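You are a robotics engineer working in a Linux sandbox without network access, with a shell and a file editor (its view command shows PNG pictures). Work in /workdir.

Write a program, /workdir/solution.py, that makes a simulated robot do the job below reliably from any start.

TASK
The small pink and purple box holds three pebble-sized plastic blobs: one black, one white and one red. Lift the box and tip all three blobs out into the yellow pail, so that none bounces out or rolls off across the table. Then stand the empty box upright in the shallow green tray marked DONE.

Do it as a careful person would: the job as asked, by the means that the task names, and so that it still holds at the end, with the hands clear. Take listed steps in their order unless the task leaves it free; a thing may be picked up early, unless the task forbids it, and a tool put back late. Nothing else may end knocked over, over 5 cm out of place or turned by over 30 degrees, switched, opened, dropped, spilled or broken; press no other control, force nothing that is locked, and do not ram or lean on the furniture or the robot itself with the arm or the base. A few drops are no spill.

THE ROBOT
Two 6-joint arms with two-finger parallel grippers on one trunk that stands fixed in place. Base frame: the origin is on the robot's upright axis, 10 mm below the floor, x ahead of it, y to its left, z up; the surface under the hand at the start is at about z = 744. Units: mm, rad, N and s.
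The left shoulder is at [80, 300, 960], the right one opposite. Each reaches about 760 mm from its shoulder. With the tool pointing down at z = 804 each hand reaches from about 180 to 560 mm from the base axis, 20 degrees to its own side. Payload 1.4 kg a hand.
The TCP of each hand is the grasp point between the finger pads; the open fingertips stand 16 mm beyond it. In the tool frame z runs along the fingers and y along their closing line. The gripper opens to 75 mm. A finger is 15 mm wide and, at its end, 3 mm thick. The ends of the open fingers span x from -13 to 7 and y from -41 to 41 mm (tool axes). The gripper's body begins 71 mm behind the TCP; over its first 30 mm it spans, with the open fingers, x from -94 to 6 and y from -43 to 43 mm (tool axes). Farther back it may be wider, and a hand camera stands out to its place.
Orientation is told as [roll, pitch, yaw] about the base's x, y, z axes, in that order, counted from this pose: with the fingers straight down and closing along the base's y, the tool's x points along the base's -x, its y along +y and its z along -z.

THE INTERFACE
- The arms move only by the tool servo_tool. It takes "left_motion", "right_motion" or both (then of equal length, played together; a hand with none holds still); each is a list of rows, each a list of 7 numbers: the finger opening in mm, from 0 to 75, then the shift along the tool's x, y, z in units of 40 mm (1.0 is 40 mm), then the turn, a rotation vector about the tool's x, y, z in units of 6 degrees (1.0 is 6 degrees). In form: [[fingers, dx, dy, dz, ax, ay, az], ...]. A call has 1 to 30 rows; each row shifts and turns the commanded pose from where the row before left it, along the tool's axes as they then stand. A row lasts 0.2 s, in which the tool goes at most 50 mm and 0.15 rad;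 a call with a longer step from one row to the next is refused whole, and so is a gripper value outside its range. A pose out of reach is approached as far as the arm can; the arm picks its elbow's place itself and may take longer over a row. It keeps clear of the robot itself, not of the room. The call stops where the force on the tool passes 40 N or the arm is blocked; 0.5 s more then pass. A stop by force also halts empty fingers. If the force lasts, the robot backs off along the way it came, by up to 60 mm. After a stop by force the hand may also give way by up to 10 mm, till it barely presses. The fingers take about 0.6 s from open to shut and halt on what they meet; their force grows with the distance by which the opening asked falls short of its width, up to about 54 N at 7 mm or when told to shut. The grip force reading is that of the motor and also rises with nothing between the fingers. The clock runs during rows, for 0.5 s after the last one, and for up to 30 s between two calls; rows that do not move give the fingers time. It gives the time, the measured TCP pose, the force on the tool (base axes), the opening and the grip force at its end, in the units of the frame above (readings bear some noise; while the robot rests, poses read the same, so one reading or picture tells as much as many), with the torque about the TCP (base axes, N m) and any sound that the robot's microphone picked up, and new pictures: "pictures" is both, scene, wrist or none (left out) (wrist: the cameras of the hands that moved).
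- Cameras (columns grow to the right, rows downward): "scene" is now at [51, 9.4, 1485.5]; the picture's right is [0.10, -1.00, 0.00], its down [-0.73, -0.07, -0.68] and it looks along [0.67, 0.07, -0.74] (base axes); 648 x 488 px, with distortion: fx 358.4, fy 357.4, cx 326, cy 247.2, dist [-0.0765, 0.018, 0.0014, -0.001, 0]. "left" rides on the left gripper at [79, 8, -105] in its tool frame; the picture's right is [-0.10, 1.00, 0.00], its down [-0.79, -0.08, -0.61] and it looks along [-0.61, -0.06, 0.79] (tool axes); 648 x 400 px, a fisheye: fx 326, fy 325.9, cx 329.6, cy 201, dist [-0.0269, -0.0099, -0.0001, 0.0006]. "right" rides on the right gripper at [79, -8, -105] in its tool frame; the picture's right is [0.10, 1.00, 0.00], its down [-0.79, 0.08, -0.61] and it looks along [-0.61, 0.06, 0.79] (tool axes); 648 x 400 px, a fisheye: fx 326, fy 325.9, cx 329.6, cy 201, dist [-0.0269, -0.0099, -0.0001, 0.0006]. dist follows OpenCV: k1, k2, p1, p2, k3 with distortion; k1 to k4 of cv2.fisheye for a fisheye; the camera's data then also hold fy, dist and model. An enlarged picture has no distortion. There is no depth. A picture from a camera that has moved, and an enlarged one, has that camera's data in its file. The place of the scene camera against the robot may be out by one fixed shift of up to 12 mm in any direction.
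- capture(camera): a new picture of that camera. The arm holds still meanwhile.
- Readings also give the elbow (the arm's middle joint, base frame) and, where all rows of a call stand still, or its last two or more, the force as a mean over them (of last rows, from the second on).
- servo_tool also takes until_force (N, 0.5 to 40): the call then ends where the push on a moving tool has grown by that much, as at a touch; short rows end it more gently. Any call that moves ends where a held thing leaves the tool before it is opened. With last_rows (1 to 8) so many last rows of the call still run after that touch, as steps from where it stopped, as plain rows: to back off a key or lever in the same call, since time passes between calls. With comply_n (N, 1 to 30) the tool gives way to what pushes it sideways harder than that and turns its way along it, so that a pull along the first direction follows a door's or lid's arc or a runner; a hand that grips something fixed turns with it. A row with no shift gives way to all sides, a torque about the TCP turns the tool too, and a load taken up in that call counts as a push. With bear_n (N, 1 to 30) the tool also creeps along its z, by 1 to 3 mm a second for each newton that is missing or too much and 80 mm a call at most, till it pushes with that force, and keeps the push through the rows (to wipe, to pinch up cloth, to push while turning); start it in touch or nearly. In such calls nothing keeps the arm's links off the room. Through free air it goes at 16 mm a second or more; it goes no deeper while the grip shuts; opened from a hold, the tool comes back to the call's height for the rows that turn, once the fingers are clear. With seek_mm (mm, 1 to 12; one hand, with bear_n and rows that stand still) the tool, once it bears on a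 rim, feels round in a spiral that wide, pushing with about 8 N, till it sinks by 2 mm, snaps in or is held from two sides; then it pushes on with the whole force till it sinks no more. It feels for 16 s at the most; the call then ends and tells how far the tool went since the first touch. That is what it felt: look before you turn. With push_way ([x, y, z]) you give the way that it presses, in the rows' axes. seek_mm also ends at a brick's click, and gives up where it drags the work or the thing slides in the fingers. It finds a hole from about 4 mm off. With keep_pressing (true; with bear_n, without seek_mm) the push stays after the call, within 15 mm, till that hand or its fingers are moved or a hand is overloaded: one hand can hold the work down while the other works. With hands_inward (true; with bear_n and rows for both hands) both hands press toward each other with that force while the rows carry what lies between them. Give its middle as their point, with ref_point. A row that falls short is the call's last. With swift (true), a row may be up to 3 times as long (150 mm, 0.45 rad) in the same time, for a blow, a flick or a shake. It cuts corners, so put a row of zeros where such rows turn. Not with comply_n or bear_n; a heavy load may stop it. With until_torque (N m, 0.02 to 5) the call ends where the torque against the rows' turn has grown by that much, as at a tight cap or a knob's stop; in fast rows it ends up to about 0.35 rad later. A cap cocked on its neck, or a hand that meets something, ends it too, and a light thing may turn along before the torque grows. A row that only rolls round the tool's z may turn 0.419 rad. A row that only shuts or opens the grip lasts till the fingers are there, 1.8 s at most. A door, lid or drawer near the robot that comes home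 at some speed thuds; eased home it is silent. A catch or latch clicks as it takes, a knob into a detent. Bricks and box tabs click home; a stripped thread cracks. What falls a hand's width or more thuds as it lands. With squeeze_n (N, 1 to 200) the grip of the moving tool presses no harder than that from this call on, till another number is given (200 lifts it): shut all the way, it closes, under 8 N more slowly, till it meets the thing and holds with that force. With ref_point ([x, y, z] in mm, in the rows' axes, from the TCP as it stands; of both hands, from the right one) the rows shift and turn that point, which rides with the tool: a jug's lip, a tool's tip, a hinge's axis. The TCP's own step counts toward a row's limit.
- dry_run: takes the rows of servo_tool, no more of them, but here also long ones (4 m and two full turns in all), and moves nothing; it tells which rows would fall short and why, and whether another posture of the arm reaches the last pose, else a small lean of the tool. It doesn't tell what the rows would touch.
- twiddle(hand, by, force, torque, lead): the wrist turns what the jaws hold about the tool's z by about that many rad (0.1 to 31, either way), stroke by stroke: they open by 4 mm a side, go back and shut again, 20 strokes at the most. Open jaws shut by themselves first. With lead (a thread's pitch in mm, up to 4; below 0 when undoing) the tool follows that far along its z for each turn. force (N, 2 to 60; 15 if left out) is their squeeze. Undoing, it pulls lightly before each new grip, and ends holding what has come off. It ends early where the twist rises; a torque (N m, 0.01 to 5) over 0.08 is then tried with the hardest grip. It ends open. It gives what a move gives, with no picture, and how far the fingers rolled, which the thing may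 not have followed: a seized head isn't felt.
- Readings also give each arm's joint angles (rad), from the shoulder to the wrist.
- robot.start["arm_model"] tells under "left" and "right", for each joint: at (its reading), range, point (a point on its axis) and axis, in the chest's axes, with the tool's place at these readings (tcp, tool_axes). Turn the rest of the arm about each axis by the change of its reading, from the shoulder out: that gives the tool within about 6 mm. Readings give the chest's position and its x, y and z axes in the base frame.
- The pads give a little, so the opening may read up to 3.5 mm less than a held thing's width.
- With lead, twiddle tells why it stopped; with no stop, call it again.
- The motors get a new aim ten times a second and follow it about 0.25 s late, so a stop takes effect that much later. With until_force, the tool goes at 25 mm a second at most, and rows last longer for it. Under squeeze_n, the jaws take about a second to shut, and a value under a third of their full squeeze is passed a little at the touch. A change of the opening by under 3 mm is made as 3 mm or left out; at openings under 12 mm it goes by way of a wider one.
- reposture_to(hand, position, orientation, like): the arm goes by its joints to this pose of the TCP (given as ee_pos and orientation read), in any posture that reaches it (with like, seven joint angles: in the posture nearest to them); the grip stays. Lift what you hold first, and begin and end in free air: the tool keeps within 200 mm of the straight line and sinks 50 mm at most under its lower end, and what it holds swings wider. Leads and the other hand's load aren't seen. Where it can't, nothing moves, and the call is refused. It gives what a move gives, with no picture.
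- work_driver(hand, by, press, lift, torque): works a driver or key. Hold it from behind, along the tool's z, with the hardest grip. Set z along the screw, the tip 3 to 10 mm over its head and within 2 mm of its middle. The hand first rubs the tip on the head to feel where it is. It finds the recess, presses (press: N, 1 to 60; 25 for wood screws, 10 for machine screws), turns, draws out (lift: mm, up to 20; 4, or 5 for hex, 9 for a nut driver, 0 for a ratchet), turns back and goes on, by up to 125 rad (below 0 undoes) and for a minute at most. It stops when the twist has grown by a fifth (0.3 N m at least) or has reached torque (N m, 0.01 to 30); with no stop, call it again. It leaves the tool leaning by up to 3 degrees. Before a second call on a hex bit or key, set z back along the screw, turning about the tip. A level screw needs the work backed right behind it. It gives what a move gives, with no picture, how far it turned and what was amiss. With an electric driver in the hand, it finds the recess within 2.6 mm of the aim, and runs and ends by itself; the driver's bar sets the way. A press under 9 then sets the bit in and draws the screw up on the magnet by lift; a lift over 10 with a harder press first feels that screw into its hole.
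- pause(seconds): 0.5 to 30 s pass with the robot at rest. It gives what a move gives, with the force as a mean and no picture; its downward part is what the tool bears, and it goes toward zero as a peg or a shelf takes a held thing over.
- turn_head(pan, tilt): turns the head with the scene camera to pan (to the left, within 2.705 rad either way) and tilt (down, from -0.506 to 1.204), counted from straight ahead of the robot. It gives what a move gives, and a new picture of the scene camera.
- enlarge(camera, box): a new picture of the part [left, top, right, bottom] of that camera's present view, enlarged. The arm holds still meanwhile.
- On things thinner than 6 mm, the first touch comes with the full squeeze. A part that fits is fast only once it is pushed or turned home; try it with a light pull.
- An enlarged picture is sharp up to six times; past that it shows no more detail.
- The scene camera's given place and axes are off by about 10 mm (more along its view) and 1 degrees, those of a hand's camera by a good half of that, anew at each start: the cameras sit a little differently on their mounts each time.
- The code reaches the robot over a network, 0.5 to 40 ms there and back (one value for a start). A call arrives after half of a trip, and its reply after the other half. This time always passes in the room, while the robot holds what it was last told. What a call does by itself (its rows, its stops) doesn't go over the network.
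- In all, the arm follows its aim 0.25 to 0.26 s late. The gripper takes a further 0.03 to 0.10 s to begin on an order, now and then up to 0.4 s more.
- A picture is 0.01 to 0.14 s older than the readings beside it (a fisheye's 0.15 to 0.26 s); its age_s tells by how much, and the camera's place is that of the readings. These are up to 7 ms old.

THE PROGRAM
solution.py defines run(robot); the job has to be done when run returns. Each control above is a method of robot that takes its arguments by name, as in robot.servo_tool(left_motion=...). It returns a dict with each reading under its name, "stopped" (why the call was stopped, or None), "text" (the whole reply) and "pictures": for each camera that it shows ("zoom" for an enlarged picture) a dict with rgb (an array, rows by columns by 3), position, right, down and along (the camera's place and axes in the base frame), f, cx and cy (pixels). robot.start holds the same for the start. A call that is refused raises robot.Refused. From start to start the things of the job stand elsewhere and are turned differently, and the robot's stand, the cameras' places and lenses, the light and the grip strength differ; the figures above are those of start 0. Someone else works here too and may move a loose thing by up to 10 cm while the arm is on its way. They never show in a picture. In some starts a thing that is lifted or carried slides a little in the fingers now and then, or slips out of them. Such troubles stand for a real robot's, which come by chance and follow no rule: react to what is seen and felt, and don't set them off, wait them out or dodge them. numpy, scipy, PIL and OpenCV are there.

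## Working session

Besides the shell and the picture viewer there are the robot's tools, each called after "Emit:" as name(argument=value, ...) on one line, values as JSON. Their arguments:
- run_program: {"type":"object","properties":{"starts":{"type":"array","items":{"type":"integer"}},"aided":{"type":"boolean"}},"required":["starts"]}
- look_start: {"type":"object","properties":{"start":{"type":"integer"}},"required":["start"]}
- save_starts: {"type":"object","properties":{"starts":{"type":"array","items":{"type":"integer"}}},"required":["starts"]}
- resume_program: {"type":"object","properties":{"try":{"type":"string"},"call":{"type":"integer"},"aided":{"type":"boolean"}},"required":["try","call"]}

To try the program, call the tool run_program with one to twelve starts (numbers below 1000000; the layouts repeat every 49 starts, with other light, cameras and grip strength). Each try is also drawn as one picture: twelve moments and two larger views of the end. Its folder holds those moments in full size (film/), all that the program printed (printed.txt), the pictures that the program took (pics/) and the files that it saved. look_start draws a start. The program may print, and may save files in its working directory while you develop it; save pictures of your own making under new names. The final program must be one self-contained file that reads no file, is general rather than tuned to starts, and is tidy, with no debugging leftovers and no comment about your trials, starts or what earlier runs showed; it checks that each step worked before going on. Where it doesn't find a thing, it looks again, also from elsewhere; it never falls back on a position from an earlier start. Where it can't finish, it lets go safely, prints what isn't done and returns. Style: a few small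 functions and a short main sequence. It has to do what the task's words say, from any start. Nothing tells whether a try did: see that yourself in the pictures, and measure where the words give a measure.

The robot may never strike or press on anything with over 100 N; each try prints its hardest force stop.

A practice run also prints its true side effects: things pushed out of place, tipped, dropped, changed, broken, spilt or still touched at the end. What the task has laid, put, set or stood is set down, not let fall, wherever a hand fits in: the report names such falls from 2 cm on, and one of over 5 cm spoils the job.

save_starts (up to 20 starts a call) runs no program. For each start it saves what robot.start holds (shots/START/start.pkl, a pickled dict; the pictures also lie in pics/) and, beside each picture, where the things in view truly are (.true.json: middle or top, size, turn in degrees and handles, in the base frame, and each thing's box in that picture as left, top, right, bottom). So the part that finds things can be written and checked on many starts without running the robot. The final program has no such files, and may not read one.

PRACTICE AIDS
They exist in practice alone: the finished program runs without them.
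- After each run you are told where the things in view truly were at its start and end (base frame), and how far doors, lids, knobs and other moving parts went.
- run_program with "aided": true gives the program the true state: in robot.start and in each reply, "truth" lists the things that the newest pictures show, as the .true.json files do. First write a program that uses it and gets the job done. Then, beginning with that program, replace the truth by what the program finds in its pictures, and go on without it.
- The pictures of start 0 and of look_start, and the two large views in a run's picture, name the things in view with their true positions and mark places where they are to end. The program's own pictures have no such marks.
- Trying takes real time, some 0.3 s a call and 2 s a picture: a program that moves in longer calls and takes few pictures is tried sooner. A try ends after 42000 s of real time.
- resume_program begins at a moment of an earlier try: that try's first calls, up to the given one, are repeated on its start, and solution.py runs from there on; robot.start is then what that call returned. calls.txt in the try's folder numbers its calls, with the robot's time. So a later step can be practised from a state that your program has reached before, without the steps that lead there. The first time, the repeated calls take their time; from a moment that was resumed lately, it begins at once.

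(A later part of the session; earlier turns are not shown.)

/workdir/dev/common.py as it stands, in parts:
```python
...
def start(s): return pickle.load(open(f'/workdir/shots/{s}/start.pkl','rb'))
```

View /workdir/dev/m0.png

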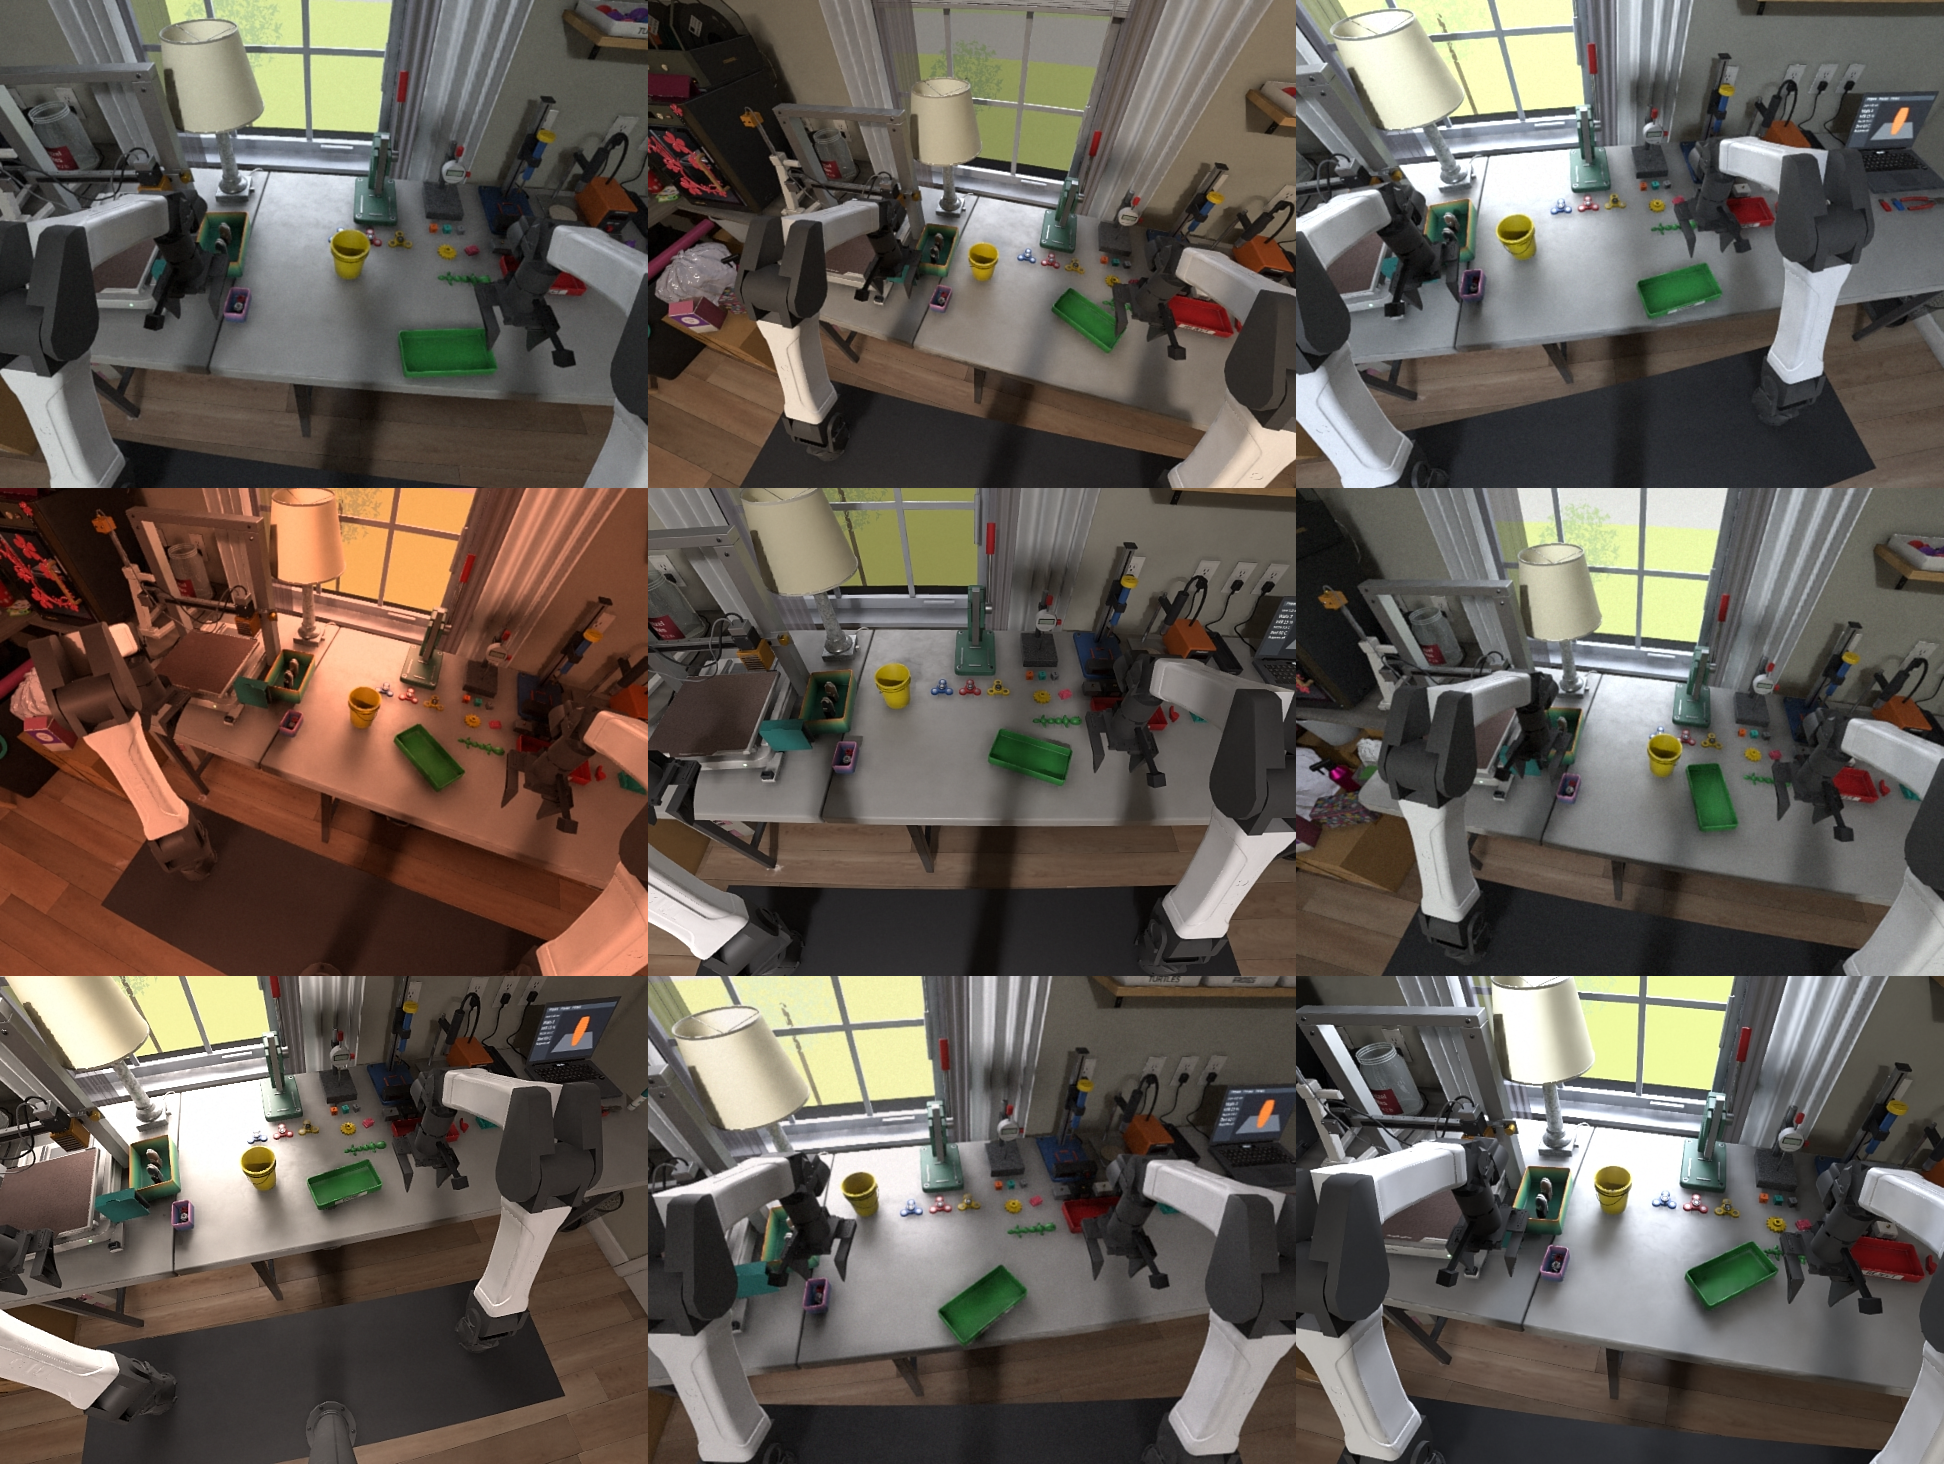

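View /workdir/dev/m1.png

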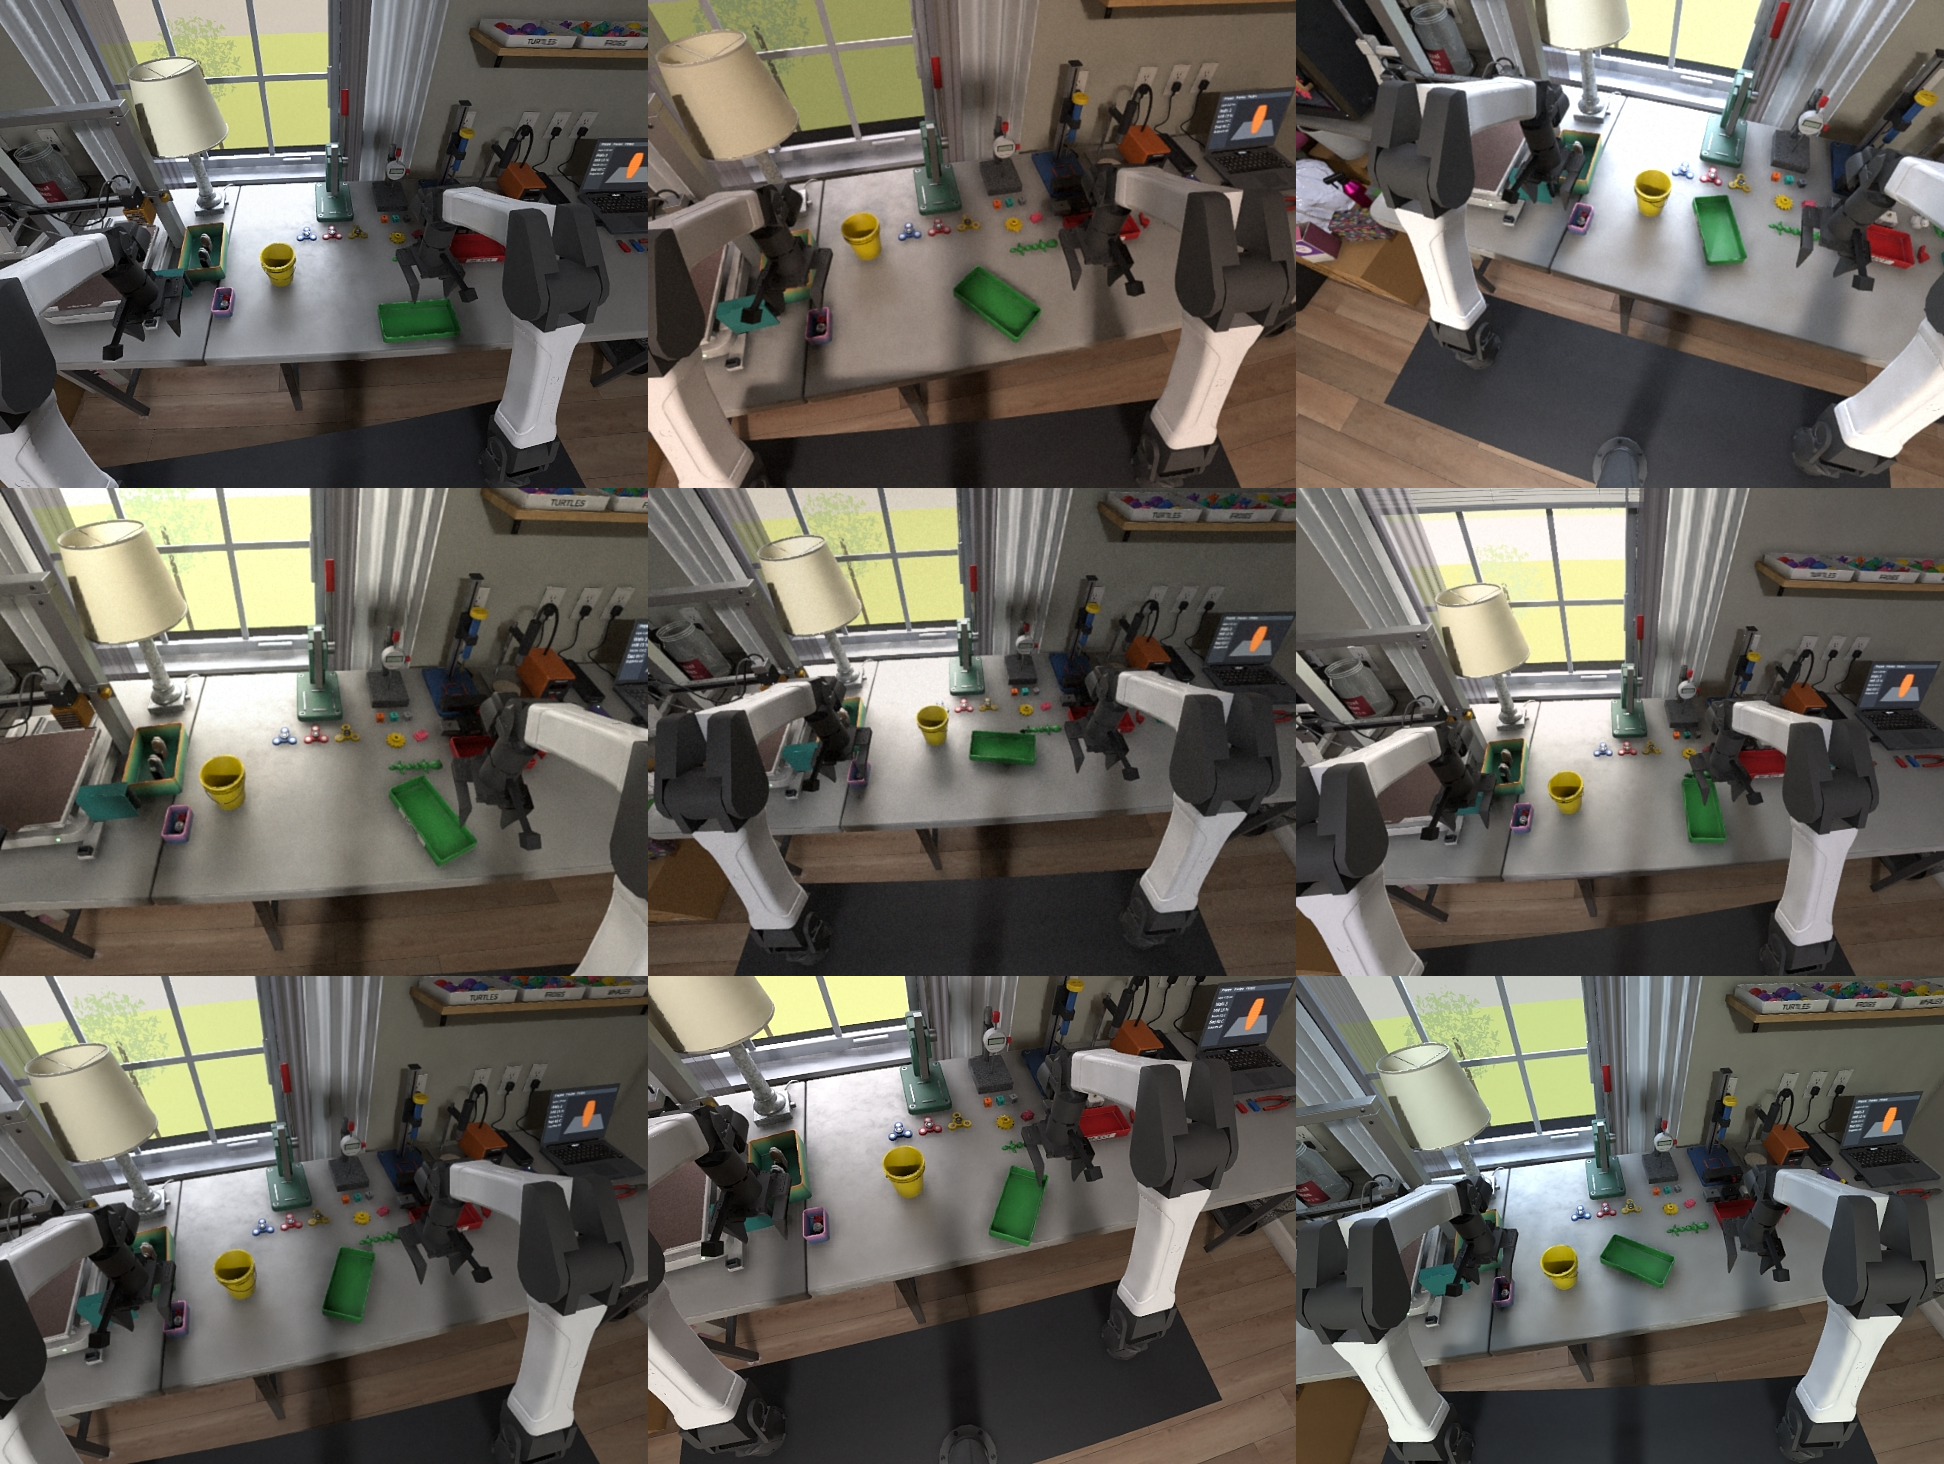

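View /workdir/dev/m2.png

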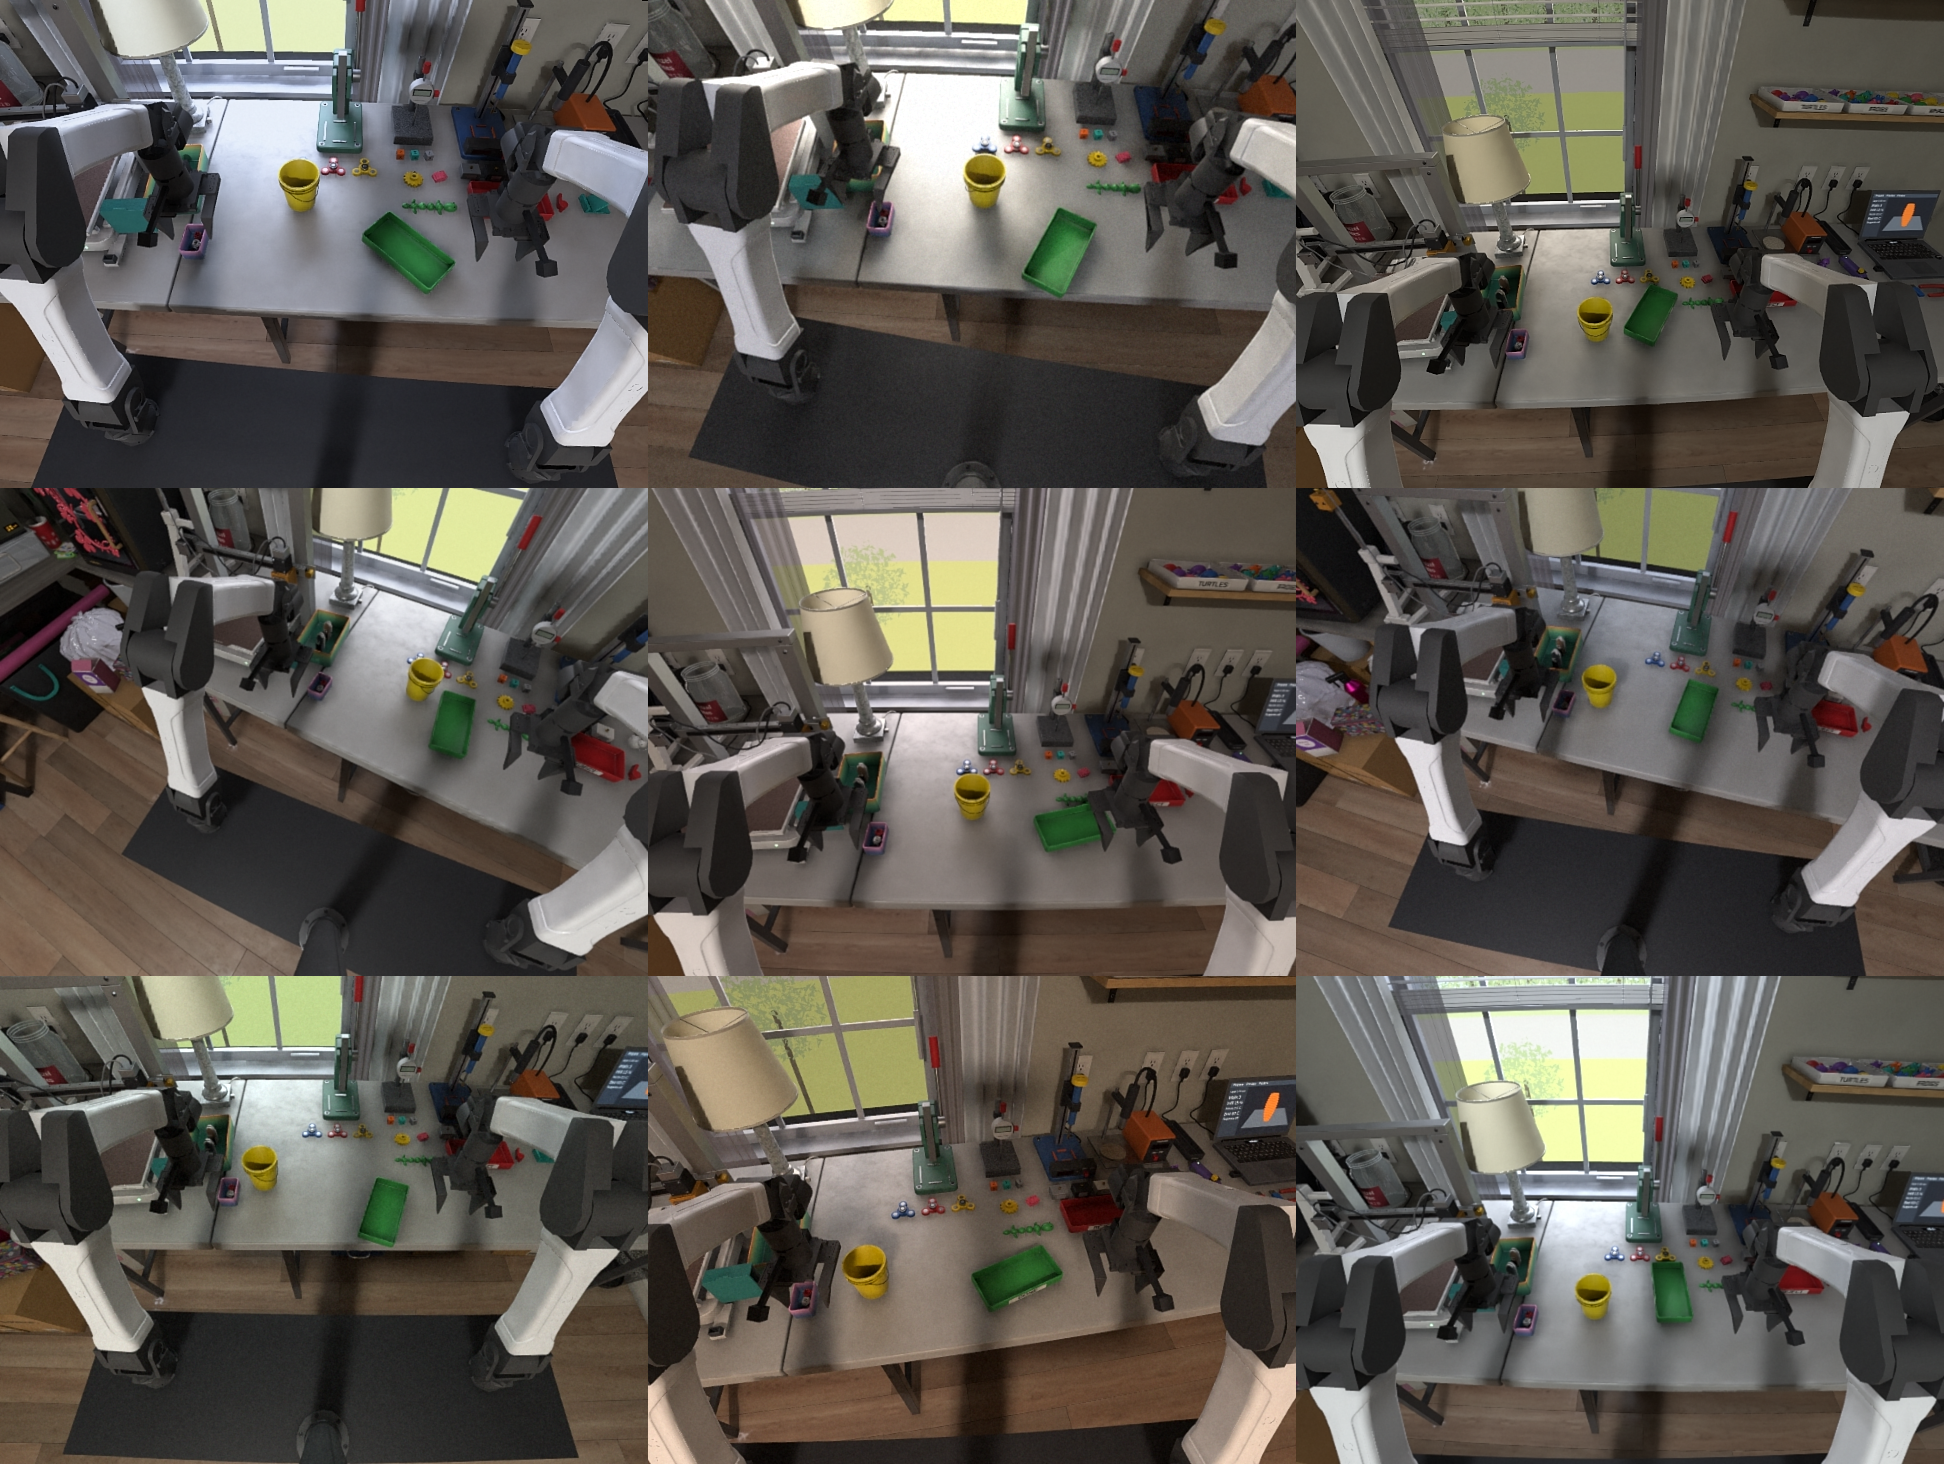

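```bash
cd /workdir && cat > solution.py <<'E'
import numpy as np, pickle
def show(r,h='left'):
    print(r['time_s'],r[h+'_ee_pos'],r[h+'_orientation'],r[h+'_force'],r[h+'_opening'],r['stopped'],r[h+'_joint angles'])
def run(robot):
    print(robot.start.keys()); print(robot.start.get('truth'))
    out=[]
    for b in ([208,275,268,335],[310,215,390,295],[380,300,520,400],[460,220,620,380]):
        r=robot.enlarge(camera='scene',box=b); out.append(r)
        print(r.keys(), r['text'], {k:(v if k!='rgb' else v.shape) for k,v in r['pictures']['zoom'].items()})
    r=robot.enlarge(camera='left',box=[220,140,360,260]); out.append(r)
    print({k:(v if k!='rgb' else v.shape) for k,v in r['pictures']['zoom'].items()})
    z=[75,0,0,0,0,0,0]
    for i in range(3): show(robot.servo_tool(left_motion=[z]))
    r=robot.servo_tool(left_motion=[[75,0,-1,0,0,0,0]]*3);show(r);print(r['text'])
    for i in range(3): show(robot.servo_tool(left_motion=[z]))
    show(robot.servo_tool(left_motion=[[75,0,0,-1,0,0,0]]*2))
    for i in range(2): show(robot.servo_tool(left_motion=[z]))
    for i in range(5): show(robot.servo_tool(left_motion=[[75,0,0,0.05,0,0,0]]))
    for i in range(5): show(robot.servo_tool(left_motion=[[75,0,0.05,0,0,0,0]]))
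    for i in range(5): show(robot.servo_tool(left_motion=[[75,0.05,0,0,0,0,0]]))
    r=robot.dry_run(left_motion=[[75,-10,0,0,0,0,0]]); print(r)
    r=robot.servo_tool(left_motion=[[50,0,0,0,1,0,0]]*13,pictures='both');show(r)
    r=robot.enlarge(camera='scene',box=[160,160,400,380])
    pickle.dump(out,open('out.pkl','wb'))
E
```

```text
(no output)
```

Emit:
run_program(starts=[0], aided=true)

```text
start 0: the program ran to its end; ended at 23 s after 33 calls; force stops 0; side effects: none; picture: runs/004_start0/film.png
truly, at the start (base frame, mm): small printed box middle [499.0, 266.0, 763.0], turned 2.0 degrees; small pail middle [658.0, 13.0, 795.0], turned 116.0 degrees; purge blob middle [500.0, 266.0, 755.0], turned -88.0 degrees; purge blob middle [523.0, 267.0, 755.0], turned -88.0 degrees; purge blob middle [479.0, 265.0, 755.0], turned -88.0 degrees; print tray middle [434.0, -219.0, 759.0], turned 98.0 degrees; open printer console cover middle [514.0, 405.0, 831.0], turned to -0.0 degrees (shut 0.0, open 150.0); open printer start button middle [536.0, 378.0, 816.0], slid to -0.0 (shut 0.0, open 3.0); open printer stop button middle [536.0, 378.0, 789.0], slid to -0.0 (shut 0.0, open 3.0); doll shoe middle [649.0, 354.0, 780.0], turned -88.0 degrees; green flexi lizard second link middle [655.0, -296.0, 750.0], turned to -0.0 degrees (shut 0.0, open 28.0); green flexi lizard first link middle [656.0, -317.0, 750.0], turned to 0.0 degrees (shut 0.0, open 28.0); green flexi lizard third link middle [655.0, -275.0, 749.0], turned to -0.0 degrees (shut 0.0, open 28.0); flexi lizard middle [657.0, -346.0, 753.0], turned -88.0 degrees; green flexi lizard fourth link middle [654.0, -254.0, 749.0], turned to 0.0 degrees (shut 0.0, open 28.0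); green flexi lizard fifth link middle [654.0, -233.0, 748.0], turned to -0.0 degrees (shut 0.0, open 28.0)
truly, at the end (base frame, mm): small printed box middle [499.0, 266.0, 763.0], turned 2.0 degrees; small pail middle [658.0, 13.0, 795.0], turned 116.0 degrees; purge blob middle [500.0, 266.0, 755.0], turned -88.0 degrees; purge blob middle [523.0, 267.0, 755.0], turned -88.0 degrees; purge blob middle [479.0, 265.0, 755.0], turned -88.0 degrees; print tray middle [434.0, -219.0, 759.0], turned 98.0 degrees; open printer start button middle [536.0, 378.0, 816.0], slid to -0.0 (shut 0.0, open 3.0); open printer console cover middle [514.0, 405.0, 831.0], turned to -0.0 degrees (shut 0.0, open 150.0); green flexi lizard second link middle [655.0, -296.0, 750.0], turned to -0.0 degrees (shut 0.0, open 28.0); green flexi lizard first link middle [656.0, -317.0, 750.0], turned to 0.0 degrees (shut 0.0, open 28.0); green flexi lizard third link middle [655.0, -275.0, 749.0], turned to -0.0 degrees (shut 0.0, open 28.0); open printer stop button middle [536.0, 378.0, 789.0], slid to -0.0 (shut 0.0, open 3.0); flexi lizard middle [657.0, -346.0, 753.0], turned -88.0 degrees; green flexi lizard fourth link middle [654.0, -254.0, 749.0], turned to 0.0 degrees (shut 0.0, open 28.0); green flexi lizard fifth link middle [654.0, -233.0, 748.0], turned to -0.0 degrees (shut 0.0, open 28.0); doll shoe middle [649.0, 354.0, 780.0], turned -88.0 degrees
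truly, parts that move: open printer console cover turns from 0 (shut) to 150 (open) degrees: -0 at the start, -0 to -0 on the way, -0 at the end; open printer start button slides from 0 (shut) to 3 (open) mm: -0 at the start, -0 to -0 on the way, -0 at the end; open printer stop button slides from 0 (shut) to 3 (open) mm: -0 at the start, -0 to -0 on the way, -0 at the end; green flexi lizard second link turns from 0 (shut) to 28 (open) degrees: -0 at the start, -0 to -0 on the way, -0 at the end; green flexi lizard first link turns from 0 (shut) to 28 (open) degrees: 0 at the start, 0 to 0 on the way, 0 at the end; green flexi lizard third link turns from 0 (shut) to 28 (open) degrees: -0 at the start, -0 to -0 on the way, -0 at the end; green flexi lizard fourth link turns from 0 (shut) to 28 (open) degrees: 0 at the start, 0 to 0 on the way, 0 at the end; green flexi lizard fifth link turns from 0 (shut) to 28 (open) degrees: -0 at the start, -0 to -0 on the way, -0 at the end
 'size': [19.0, 20.0, 14.0], 'yaw': -88.0, 'tilt': 0, 'foot_top_z': [748.0, 762.0]}, {'name': 'purge blob', 'centre': [523.0, 267.0, 755.0], 'size': [19.0, 20.0, 14.0], 'yaw': -88.0, 'tilt': 0, 'foot_top_z': [748.0, 762.0]}, {'name': 'purge blob', 'centre': [479.0, 265.0, 755.0], 'size': [19.0, 20.0, 14.0], 'yaw': -88.0, 'tilt': 0, 'foot_top_z': [748.0, 762.0]}, {'name': 'print tray', 'centre': [434.0, -219.0, 759.0], 'size': [200.0, 100.0, 30.0], 'yaw': 98.0, 'tilt': 0, 'foot_top_z': [744.0, 774.0]}, {'name': 'open printer start button', 'centre': [536.0, 378.0, 816.0], 'handles': [[533.0, 378.0, 816.0]], 'moves': 'slides', 'axis': [1.0, 0.1, 0.0], 'now': -0.0, 'shut_open': [0.0, 3.0]}, {'name': 'open printer console cover', 'centre': [514.0, 405.0, 831.0], 'handles': [[514.0, 359.0, 819.0]],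 'moves': 'turns', 'axis': [-0.1, 1.0, 0.0], 'pivot': [546.0, 408.0, 860.0], 'now': -0.0, 'shut_open': [0.0, 150.0]}, {'name': 'green flexi lizard second link', 'centre': [655.0, -296.0, 750.0], 'moves': 'turns', 'axis': [0.0, 0.0, 1.0], 'pivot': [656.0, -307.0, 749.0], 'now': -0.0, 'shut_open': [0.0, 28.0]}, {'name': 'green flexi lizard first link', 'centre': [656.0, -317.0, 750.0], 'moves': 'turns', 'axis': [0.0, 0.0, 1.0], 'pivot': [656.0, -328.0, 749.0], 'now': 0.0, 'shut_open': [0.0, 28.0]}, {'name': 'green flexi lizard third link', 'centre': [655.0, -275.0, 749.0], 'moves': 'turns', 'axis': [0.0, 0.0, 1.0], 'pivot': [655.0, -286.0, 750.0], 'now': -0.0, 'shut_open': [0.0, 28.0]}, {'name': 'open printer stop button', 'centre': [536.0, 378.0, 789.0], 'handles': [[533.0, 378.0, 789.0]], 'moves': 'slides', 'axis': [1.0, 0.1, 0.0], 'now': -0.0, 'shut_open': [0.0, 3.0]}, {'name': 'flexi lizard', 'centre': [657.0, -346.0, 753.0], 'size': [35.0, 25.0, 17.0], 'yaw': -88.0, 'tilt': 0, 'foot_top_z': [744.0, 761.0]}, {'name': 'green flexi lizard fourth link', 'centre': [654.0, -254.0, 749.0], 'moves': 'turns', 'axis': [0.0, 0.0, 1.0], 'pivot': [655.0, -265.0, 750.0], 'now': 0.0, 'shut_open': [0.0, 28.0]}, {'name': 'green flexi lizard fifth link', 'centre': [654.0, -233.0, 748.0], 'moves': 'turns', 'axis': [0.0, 0.0, 1.0], 'pivot': [654.0, -244.0, 750.0], 'now': -0.0, 'shut_open': [0.0, 28.0]}, {'name': 'doll shoe', 'centre': [649.0, 354.0, 780.0], 'size': [27.0, 26.0, 64.0], 'yaw': -88.0, 'tilt': 0, 'foot_top_z': [748.0, 812.0]}], 'pictures': {}}
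22.8 [384.9, 190.3, 956.5] [-1.358, -0.004, -0.004] [-2.9, -2.8, 1.2] 50.0 None [-0.141, 0.688, 0.0, 1.578, 1.464, 0.257, -0.607]
```

```bash
cd /workdir && ls runs runs/004_start0 runs/004_start0/*/; cut -c1-700 runs/004_start0/printed.txt | grep -v "^\[{'name"
```

```text
runs:
004_start0

runs/004_start0:
calls.txt
film
film.png
out.pkl
pics
printed.txt
solution.py

runs/004_start0/film/:
00_0s.png
01_0s.png
02_5s.png
03_5s.png
04_11s.png
05_11s.png
06_16s.png
07_16s.png
08_23s.png
09_23s.png
10_23s.png
11_23s.png

runs/004_start0/pics/:
000_left.json
000_left.png
000_right.json
000_right.png
000_scene.json
000_scene.png
001_zoom.json
001_zoom.png
002_zoom.json
002_zoom.png
003_zoom.json
003_zoom.png
004_zoom.json
004_zoom.png
005_zoom.json
005_zoom.png
035_left.json
035_left.png
035_scene.json
035_scene.png
036_zoom.json
036_zoom.png
dict_keys(['stopped', 'text', 'time_s', 'left_ee_pos', 'left_orientation', 'left_force', 'left_wrist_torque', 'left_opening', 'left_grasp_force', 'left_joint angles', 'left_elbow', 'right_ee_pos', 'right_orientation', 'right_force', 'right_wrist_torque', 'right_opening', 'right_grasp_force', 'right_joint angles', 'right_elbow', 'chest position', 'chest axes', 'head pan, tilt', 'truth', 'pictures', 'arm_model'])
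dict_keys(['stopped', 'text', '7.99 times; it has an f, cx and cy of its own', 'truth', 'pictures']) 7.99 times; it has an f, cx and cy of its own {'position': array([  51. ,    9.4, 1485.5]), 'right': array([ 0.0964, -0.9953,  0.    ]), 'down': array([-0.7341, -0.0711, -0.6753]), 'along': array([ 0.6722,  0.0651, -0.7375]), 'f': 2862.6, 'cx': 1032.3, 'cy': -223.4, 'age_s': 0.128, 'rgb': (488, 648, 3)}
dict_keys(['stopped', 'text', '6.06 times; it has an f, cx and cy of its own', 'truth', 'pictures']) 6.06 times; it has an f, cx and cy of its own {'position': array([  51. ,    9.4, 1485.5]), 'right': array([ 0.0964, -0.9953,  0.    ]), 'down': array([-0.7341, -0.0711, -0.6753]), 'along': array([ 0.6722,  0.0651, -0.7375]), 'f': 2171.4, 'cx': 177.7, 'cy': 196.1, 'age_s': 0.111, 'rgb': (488, 648, 3)}
dict_keys(['stopped', 'text', '4.41 times; it has an f, cx and cy of its own', 'truth', 'pictures']) 4.41 times; it has an f, cx and cy of its own {'position': array([  51. ,    9.4, 1485.5]), 'right': array([ 0.0964, -0.9953,  0.    ]), 'down': array([-0.7341, -0.0711, -0.6753]), 'along': array([ 0.6722,  0.0651, -0.7375]), 'f': 1581.5, 'cx': -239.3, 'cy': -222.8, 'age_s': 0.128, 'rgb': (488, 648, 3)}
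dict_keys(['stopped', 'text', '2.88 times; it has an f, cx and cy of its own', 'truth', 'pictures']) 2.88 times; it has an f, cx and cy of its own {'position': array([  51. ,    9.4, 1485.5]), 'right': array([ 0.0964, -0.9953,  0.    ]), 'down': array([-0.7341, -0.0711, -0.6753]), 'along': array([ 0.6722,  0.0651, -0.7375]), 'f': 1030.6, 'cx': -319.1, 'cy': 83.6, 'age_s': 0.112, 'rgb': (488, 648, 3)}
{'position': array([317.7, 309.2, 989.5]), 'right': array([ 0.0959,  0.9953, -0.0074]), 'down': array([ 0.7865, -0.0712,  0.6135]), 'along': array([ 0.6101, -0.0647, -0.7897]), 'f': 1438.9, 'cx': 511.6, 'cy': 328.6, 'age_s': 0.19, 'rgb': (648, 648, 3)}
1.0 [396.7, 300.9, 885.6] [-0.007, 0.0, 0.002] [0.0, 0.5, -0.2] 74.9 None [-0.005, 0.464, 0.0, 1.628, 1.049, 1.564, -0.005]
1.8 [396.7, 300.9, 885.6] [-0.007, 0.0, 0.002] [-0.1, -0.2, 0.5] 74.9 None [-0.005, 0.464, 0.0, 1.628, 1.049, 1.564, -0.005]
2.5 [396.7, 300.9, 885.6] [-0.007, 0.0, 0.002] [0.0, 0.0, -0.2] 74.9 None [-0.005, 0.464, 0.0, 1.628, 1.049, 1.564, -0.005]
3.7 [395.8, 178.8, 888.0] [-0.012, -0.005, -0.002] [-8.4, 2.9, -1.1] 74.9 None [0.304, 0.522, 0.0, 1.529, 1.08, 1.56, 0.302]
time_s: 3.7
left_ee_pos: [395.8, 178.8, 888.0]
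left_orientation: [-0.012, -0.005, -0.002]
left_force: [-8.4, 2.9, -1.1]
left_wrist_torque: [-0.04, -0.04, -0.08]
left_opening: 74.9
left_grasp_force: 0.0
left_joint angles: [0.304, 0.522, 0.0, 1.529, 1.08, 1.56, 0.302]
left_elbow: [204.9, 254.0, 1188.8]
right_ee_pos: [397.8, -303.9, 884.4]
right_orientation: [-0.009, -0.005, -0.001]
right_force: [0.9, -0.8, -0.3]
right_wrist_torque: [0.02, -0.04, -0.03]
right_opening: 74.9
right_grasp_force: 0.0
right_joint angles: [-0.007, 0.466, 0.0, 1.63, 1.042, 1.58, -0.005]
right_elbow: [198.8, -301.1, 1196.0]
left joints allow a turn about the tool's z of: [2.443, -1.745]
chest position: [0.0, -0.1, 960.1]
chest axes: [[1.0, 0.0, 0.0], [0.0, 1.0, 0.0], [0.0, 0.0, 1.0]]
head pan, tilt: [0.096, 0.829]
4.4 [395.8, 178.5, 888.2] [-0.012, -0.005, -0.003] [-4.2, 1.8, -1.3] 74.9 None [0.305, 0.522, 0.0, 1.531, 1.08, 1.56, 0.302]
5.2 [395.8, 178.5, 888.2] [-0.012, -0.005, -0.003] [-4.3, 2.3, -0.9] 74.9 None [0.305, 0.522, 0.0, 1.531, 1.08, 1.56, 0.302]
5.9 [395.8, 178.5, 888.2] [-0.012, -0.005, -0.003] [-4.0, 1.1, -0.2] 74.9 None [0.305, 0.522, 0.0, 1.531, 1.08, 1.56, 0.302]
6.8 [394.7, 180.4, 961.4] [-0.005, 0.018, -0.002] [-5.7, 1.2, -2.1] 74.9 None [0.302, 0.508, 0.0, 1.264, 1.386, 1.56, 0.3]
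7.6 [394.8, 180.3, 961.8] [-0.005, 0.016, -0.002] [-1.3, 0.3, -2.4] 74.9 None [0.302, 0.508, 0.0, 1.262, 1.386, 1.56, 0.3]
8.3 [394.8, 180.3, 961.8] [-0.005, 0.016, -0.002] [-0.6, 0.1, -2.2] 74.9 None [0.302, 0.508, 0.0, 1.262, 1.386, 1.56, 0.3]
9.1 [395.1, 180.2, 961.6] [-0.007, 0.014, -0.001] [1.2, 0.1, -0.3] 74.9 None [0.302, 0.508, 0.0, 1.262, 1.384, 1.56, 0.3]
9.8 [396.6, 180.0, 961.2] [-0.009, 0.007, -0.002] [4.7, -1.2, 1.5] 74.9 None [0.302, 0.506, 0.0, 1.262, 1.377, 1.56, 0.3]
10.6 [396.9, 179.3, 959.5] [-0.009, 0.007, -0.002] [0.8, -0.5, 0.9] 74.9 None [0.302, 0.508, 0.0, 1.269, 1.368, 1.56, 0.3]
11.3 [396.5, 180.1, 957.6] [-0.009, 0.009, -0.002] [4.9, -1.8, 1.2] 74.9 None [0.302, 0.506, 0.0, 1.278, 1.361, 1.56, 0.3]
12.1 [396.5, 179.7, 954.7] [-0.009, 0.007, -0.002] [4.3, -2.0, 2.1] 74.9 None [0.302, 0.506, 0.0, 1.29, 1.351, 1.56, 0.3]
12.8 [396.7, 180.9, 954.8] [-0.009, 0.009, 0.0] [3.3, -1.9, 0.8] 74.9 None [0.298, 0.506, 0.0, 1.29, 1.351, 1.56, 0.298]
13.6 [396.0, 183.1, 953.5] [-0.007, 0.014, 0.002] [-0.8, -0.8, -1.2] 74.9 None [0.295, 0.506, 0.0, 1.297, 1.351, 1.56, 0.295]
14.3 [396.1, 184.8, 953.4] [-0.007, 0.012, 0.002] [5.4, -1.2, 1.5] 74.9 None [0.29, 0.503, 0.0, 1.3, 1.347, 1.56, 0.291]
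15.1 [396.3, 186.8, 953.1] [-0.007, 0.012, 0.002] [5.6, -1.6, 1.4] 74.9 None [0.284, 0.503, 0.0, 1.304, 1.347, 1.56, 0.286]
15.8 [396.6, 189.1, 953.6] [-0.007, 0.012, 0.002] [4.7, -2.2, 0.2] 74.9 None [0.279, 0.501, 0.0, 1.304, 1.347, 1.56, 0.281]
16.6 [395.4, 189.3, 954.6] [-0.007, 0.01, 0.002] [3.4, -1.7, 2.4] 74.9 None [0.279, 0.494, 0.0, 1.311, 1.347, 1.56, 0.281]
17.3 [392.4, 190.1, 954.0] [-0.007, 0.012, 0.002] [5.6, -2.0, -0.1] 74.9 None [0.279, 0.482, 0.0, 1.33, 1.34, 1.56, 0.281]
18.1 [391.3, 190.3, 954.1] [-0.007, 0.012, 0.002] [7.8, -3.9, 2.3] 74.9 None [0.279, 0.476, 0.0, 1.339, 1.337, 1.56, 0.281]
18.8 [388.6, 190.6, 954.5] [-0.007, 0.012, 0.0] [5.0, -2.3, 1.1] 74.9 None [0.281, 0.466, 0.0, 1.353, 1.333, 1.56, 0.283]
19.6 [387.6, 190.6, 953.7] [-0.007, 0.012, 0.0] [4.6, -1.9, 1.1] 74.9 None [0.281, 0.461, 0.0, 1.363, 1.328, 1.56, 0.283]
{'stopped': None, 'text': 'left hand would fall short: row 1 (row 1: joint 4 at its end (1 is at the shoulder); short by 327.0 mm and 0.0 rad; no clear posture reaches the last pose from here)', 'left hand would fall short': 'row 1 (row 1: joint 4 at its end (1 is at the shoulder); short by 327.0 mm and 0.0 rad; no clear posture reaches the last pose from here)', 'truth': [{'name': 'small printed box', 'centre': [499.0, 266.0, 763.0], 'size': [76.0, 50.0, 38.0], 'yaw': 2.0, 'tilt': 0, 'foot_top_z': [744.0, 782.0]}, {'name': 'small pail', 'centre': [658.0, 13.0, 795.0], 'size': [92.0, 88.0, 100.0], 'yaw': 116.0, 'tilt': 0, 'foot_top_z': [744.0, 845.0]}, {'name': 'purge blob', 'centre': [500.0
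22.8 [384.9, 190.3, 956.5] [-1.358, -0.004, -0.004] [-2.9, -2.8, 1.2] 50.0 None [-0.141, 0.688, 0.0, 1.578, 1.464, 0.257, -0.607]
```

View /workdir/runs/004_start0/film.png

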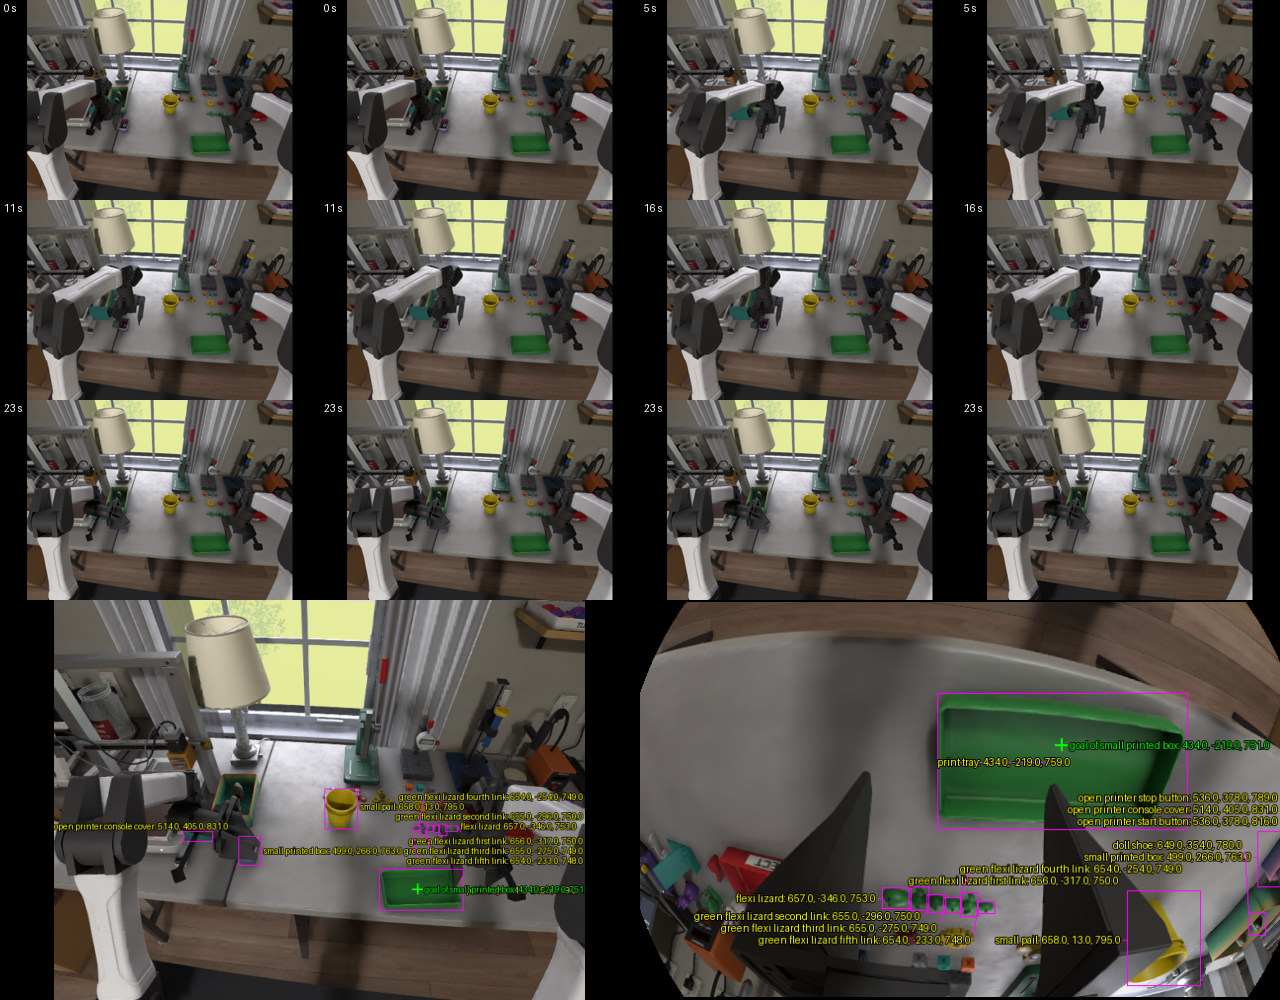

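```bash
cd /workdir && cat > dev/mont.py <<'E'
import sys
from PIL import Image, ImageDraw
def mont(files,out,cols=3,w=648,h=488,label=True):
    n=len(files); M=Image.new('RGB',(w*cols,h*((n+cols-1)//cols)))
    for i,f in enumerate(files):
        if isinstance(f,str): im=Image.open(f).convert('RGB'); name='/'.join(f.split('/')[-3::2])
        else: name,a=f; im=Image.fromarray(a)
        s=min(w/im.width,h/im.height); im=im.resize((int(im.width*s),int(im.height*s)),Image.LANCZOS)
        if label: ImageDraw.Draw(im).text((3,3),str(name),fill=(0,255,255))
        M.paste(im,((i%cols)*w,(i//cols)*h))
    M.save(out)
if __name__=='__main__':
    cols,w,h=map(int,sys.argv[1].split(','))
    mont(sys.argv[2:],'/workdir/dev/v.png',cols,w,h)
E
P=runs/004_start0/pics; python3 dev/mont.py 3,560,420 $P/001_zoom.png $P/002_zoom.png $P/003_zoom.png $P/004_zoom.png $P/005_zoom.png $P/036_zoom.png
```

```text
(no output)
```

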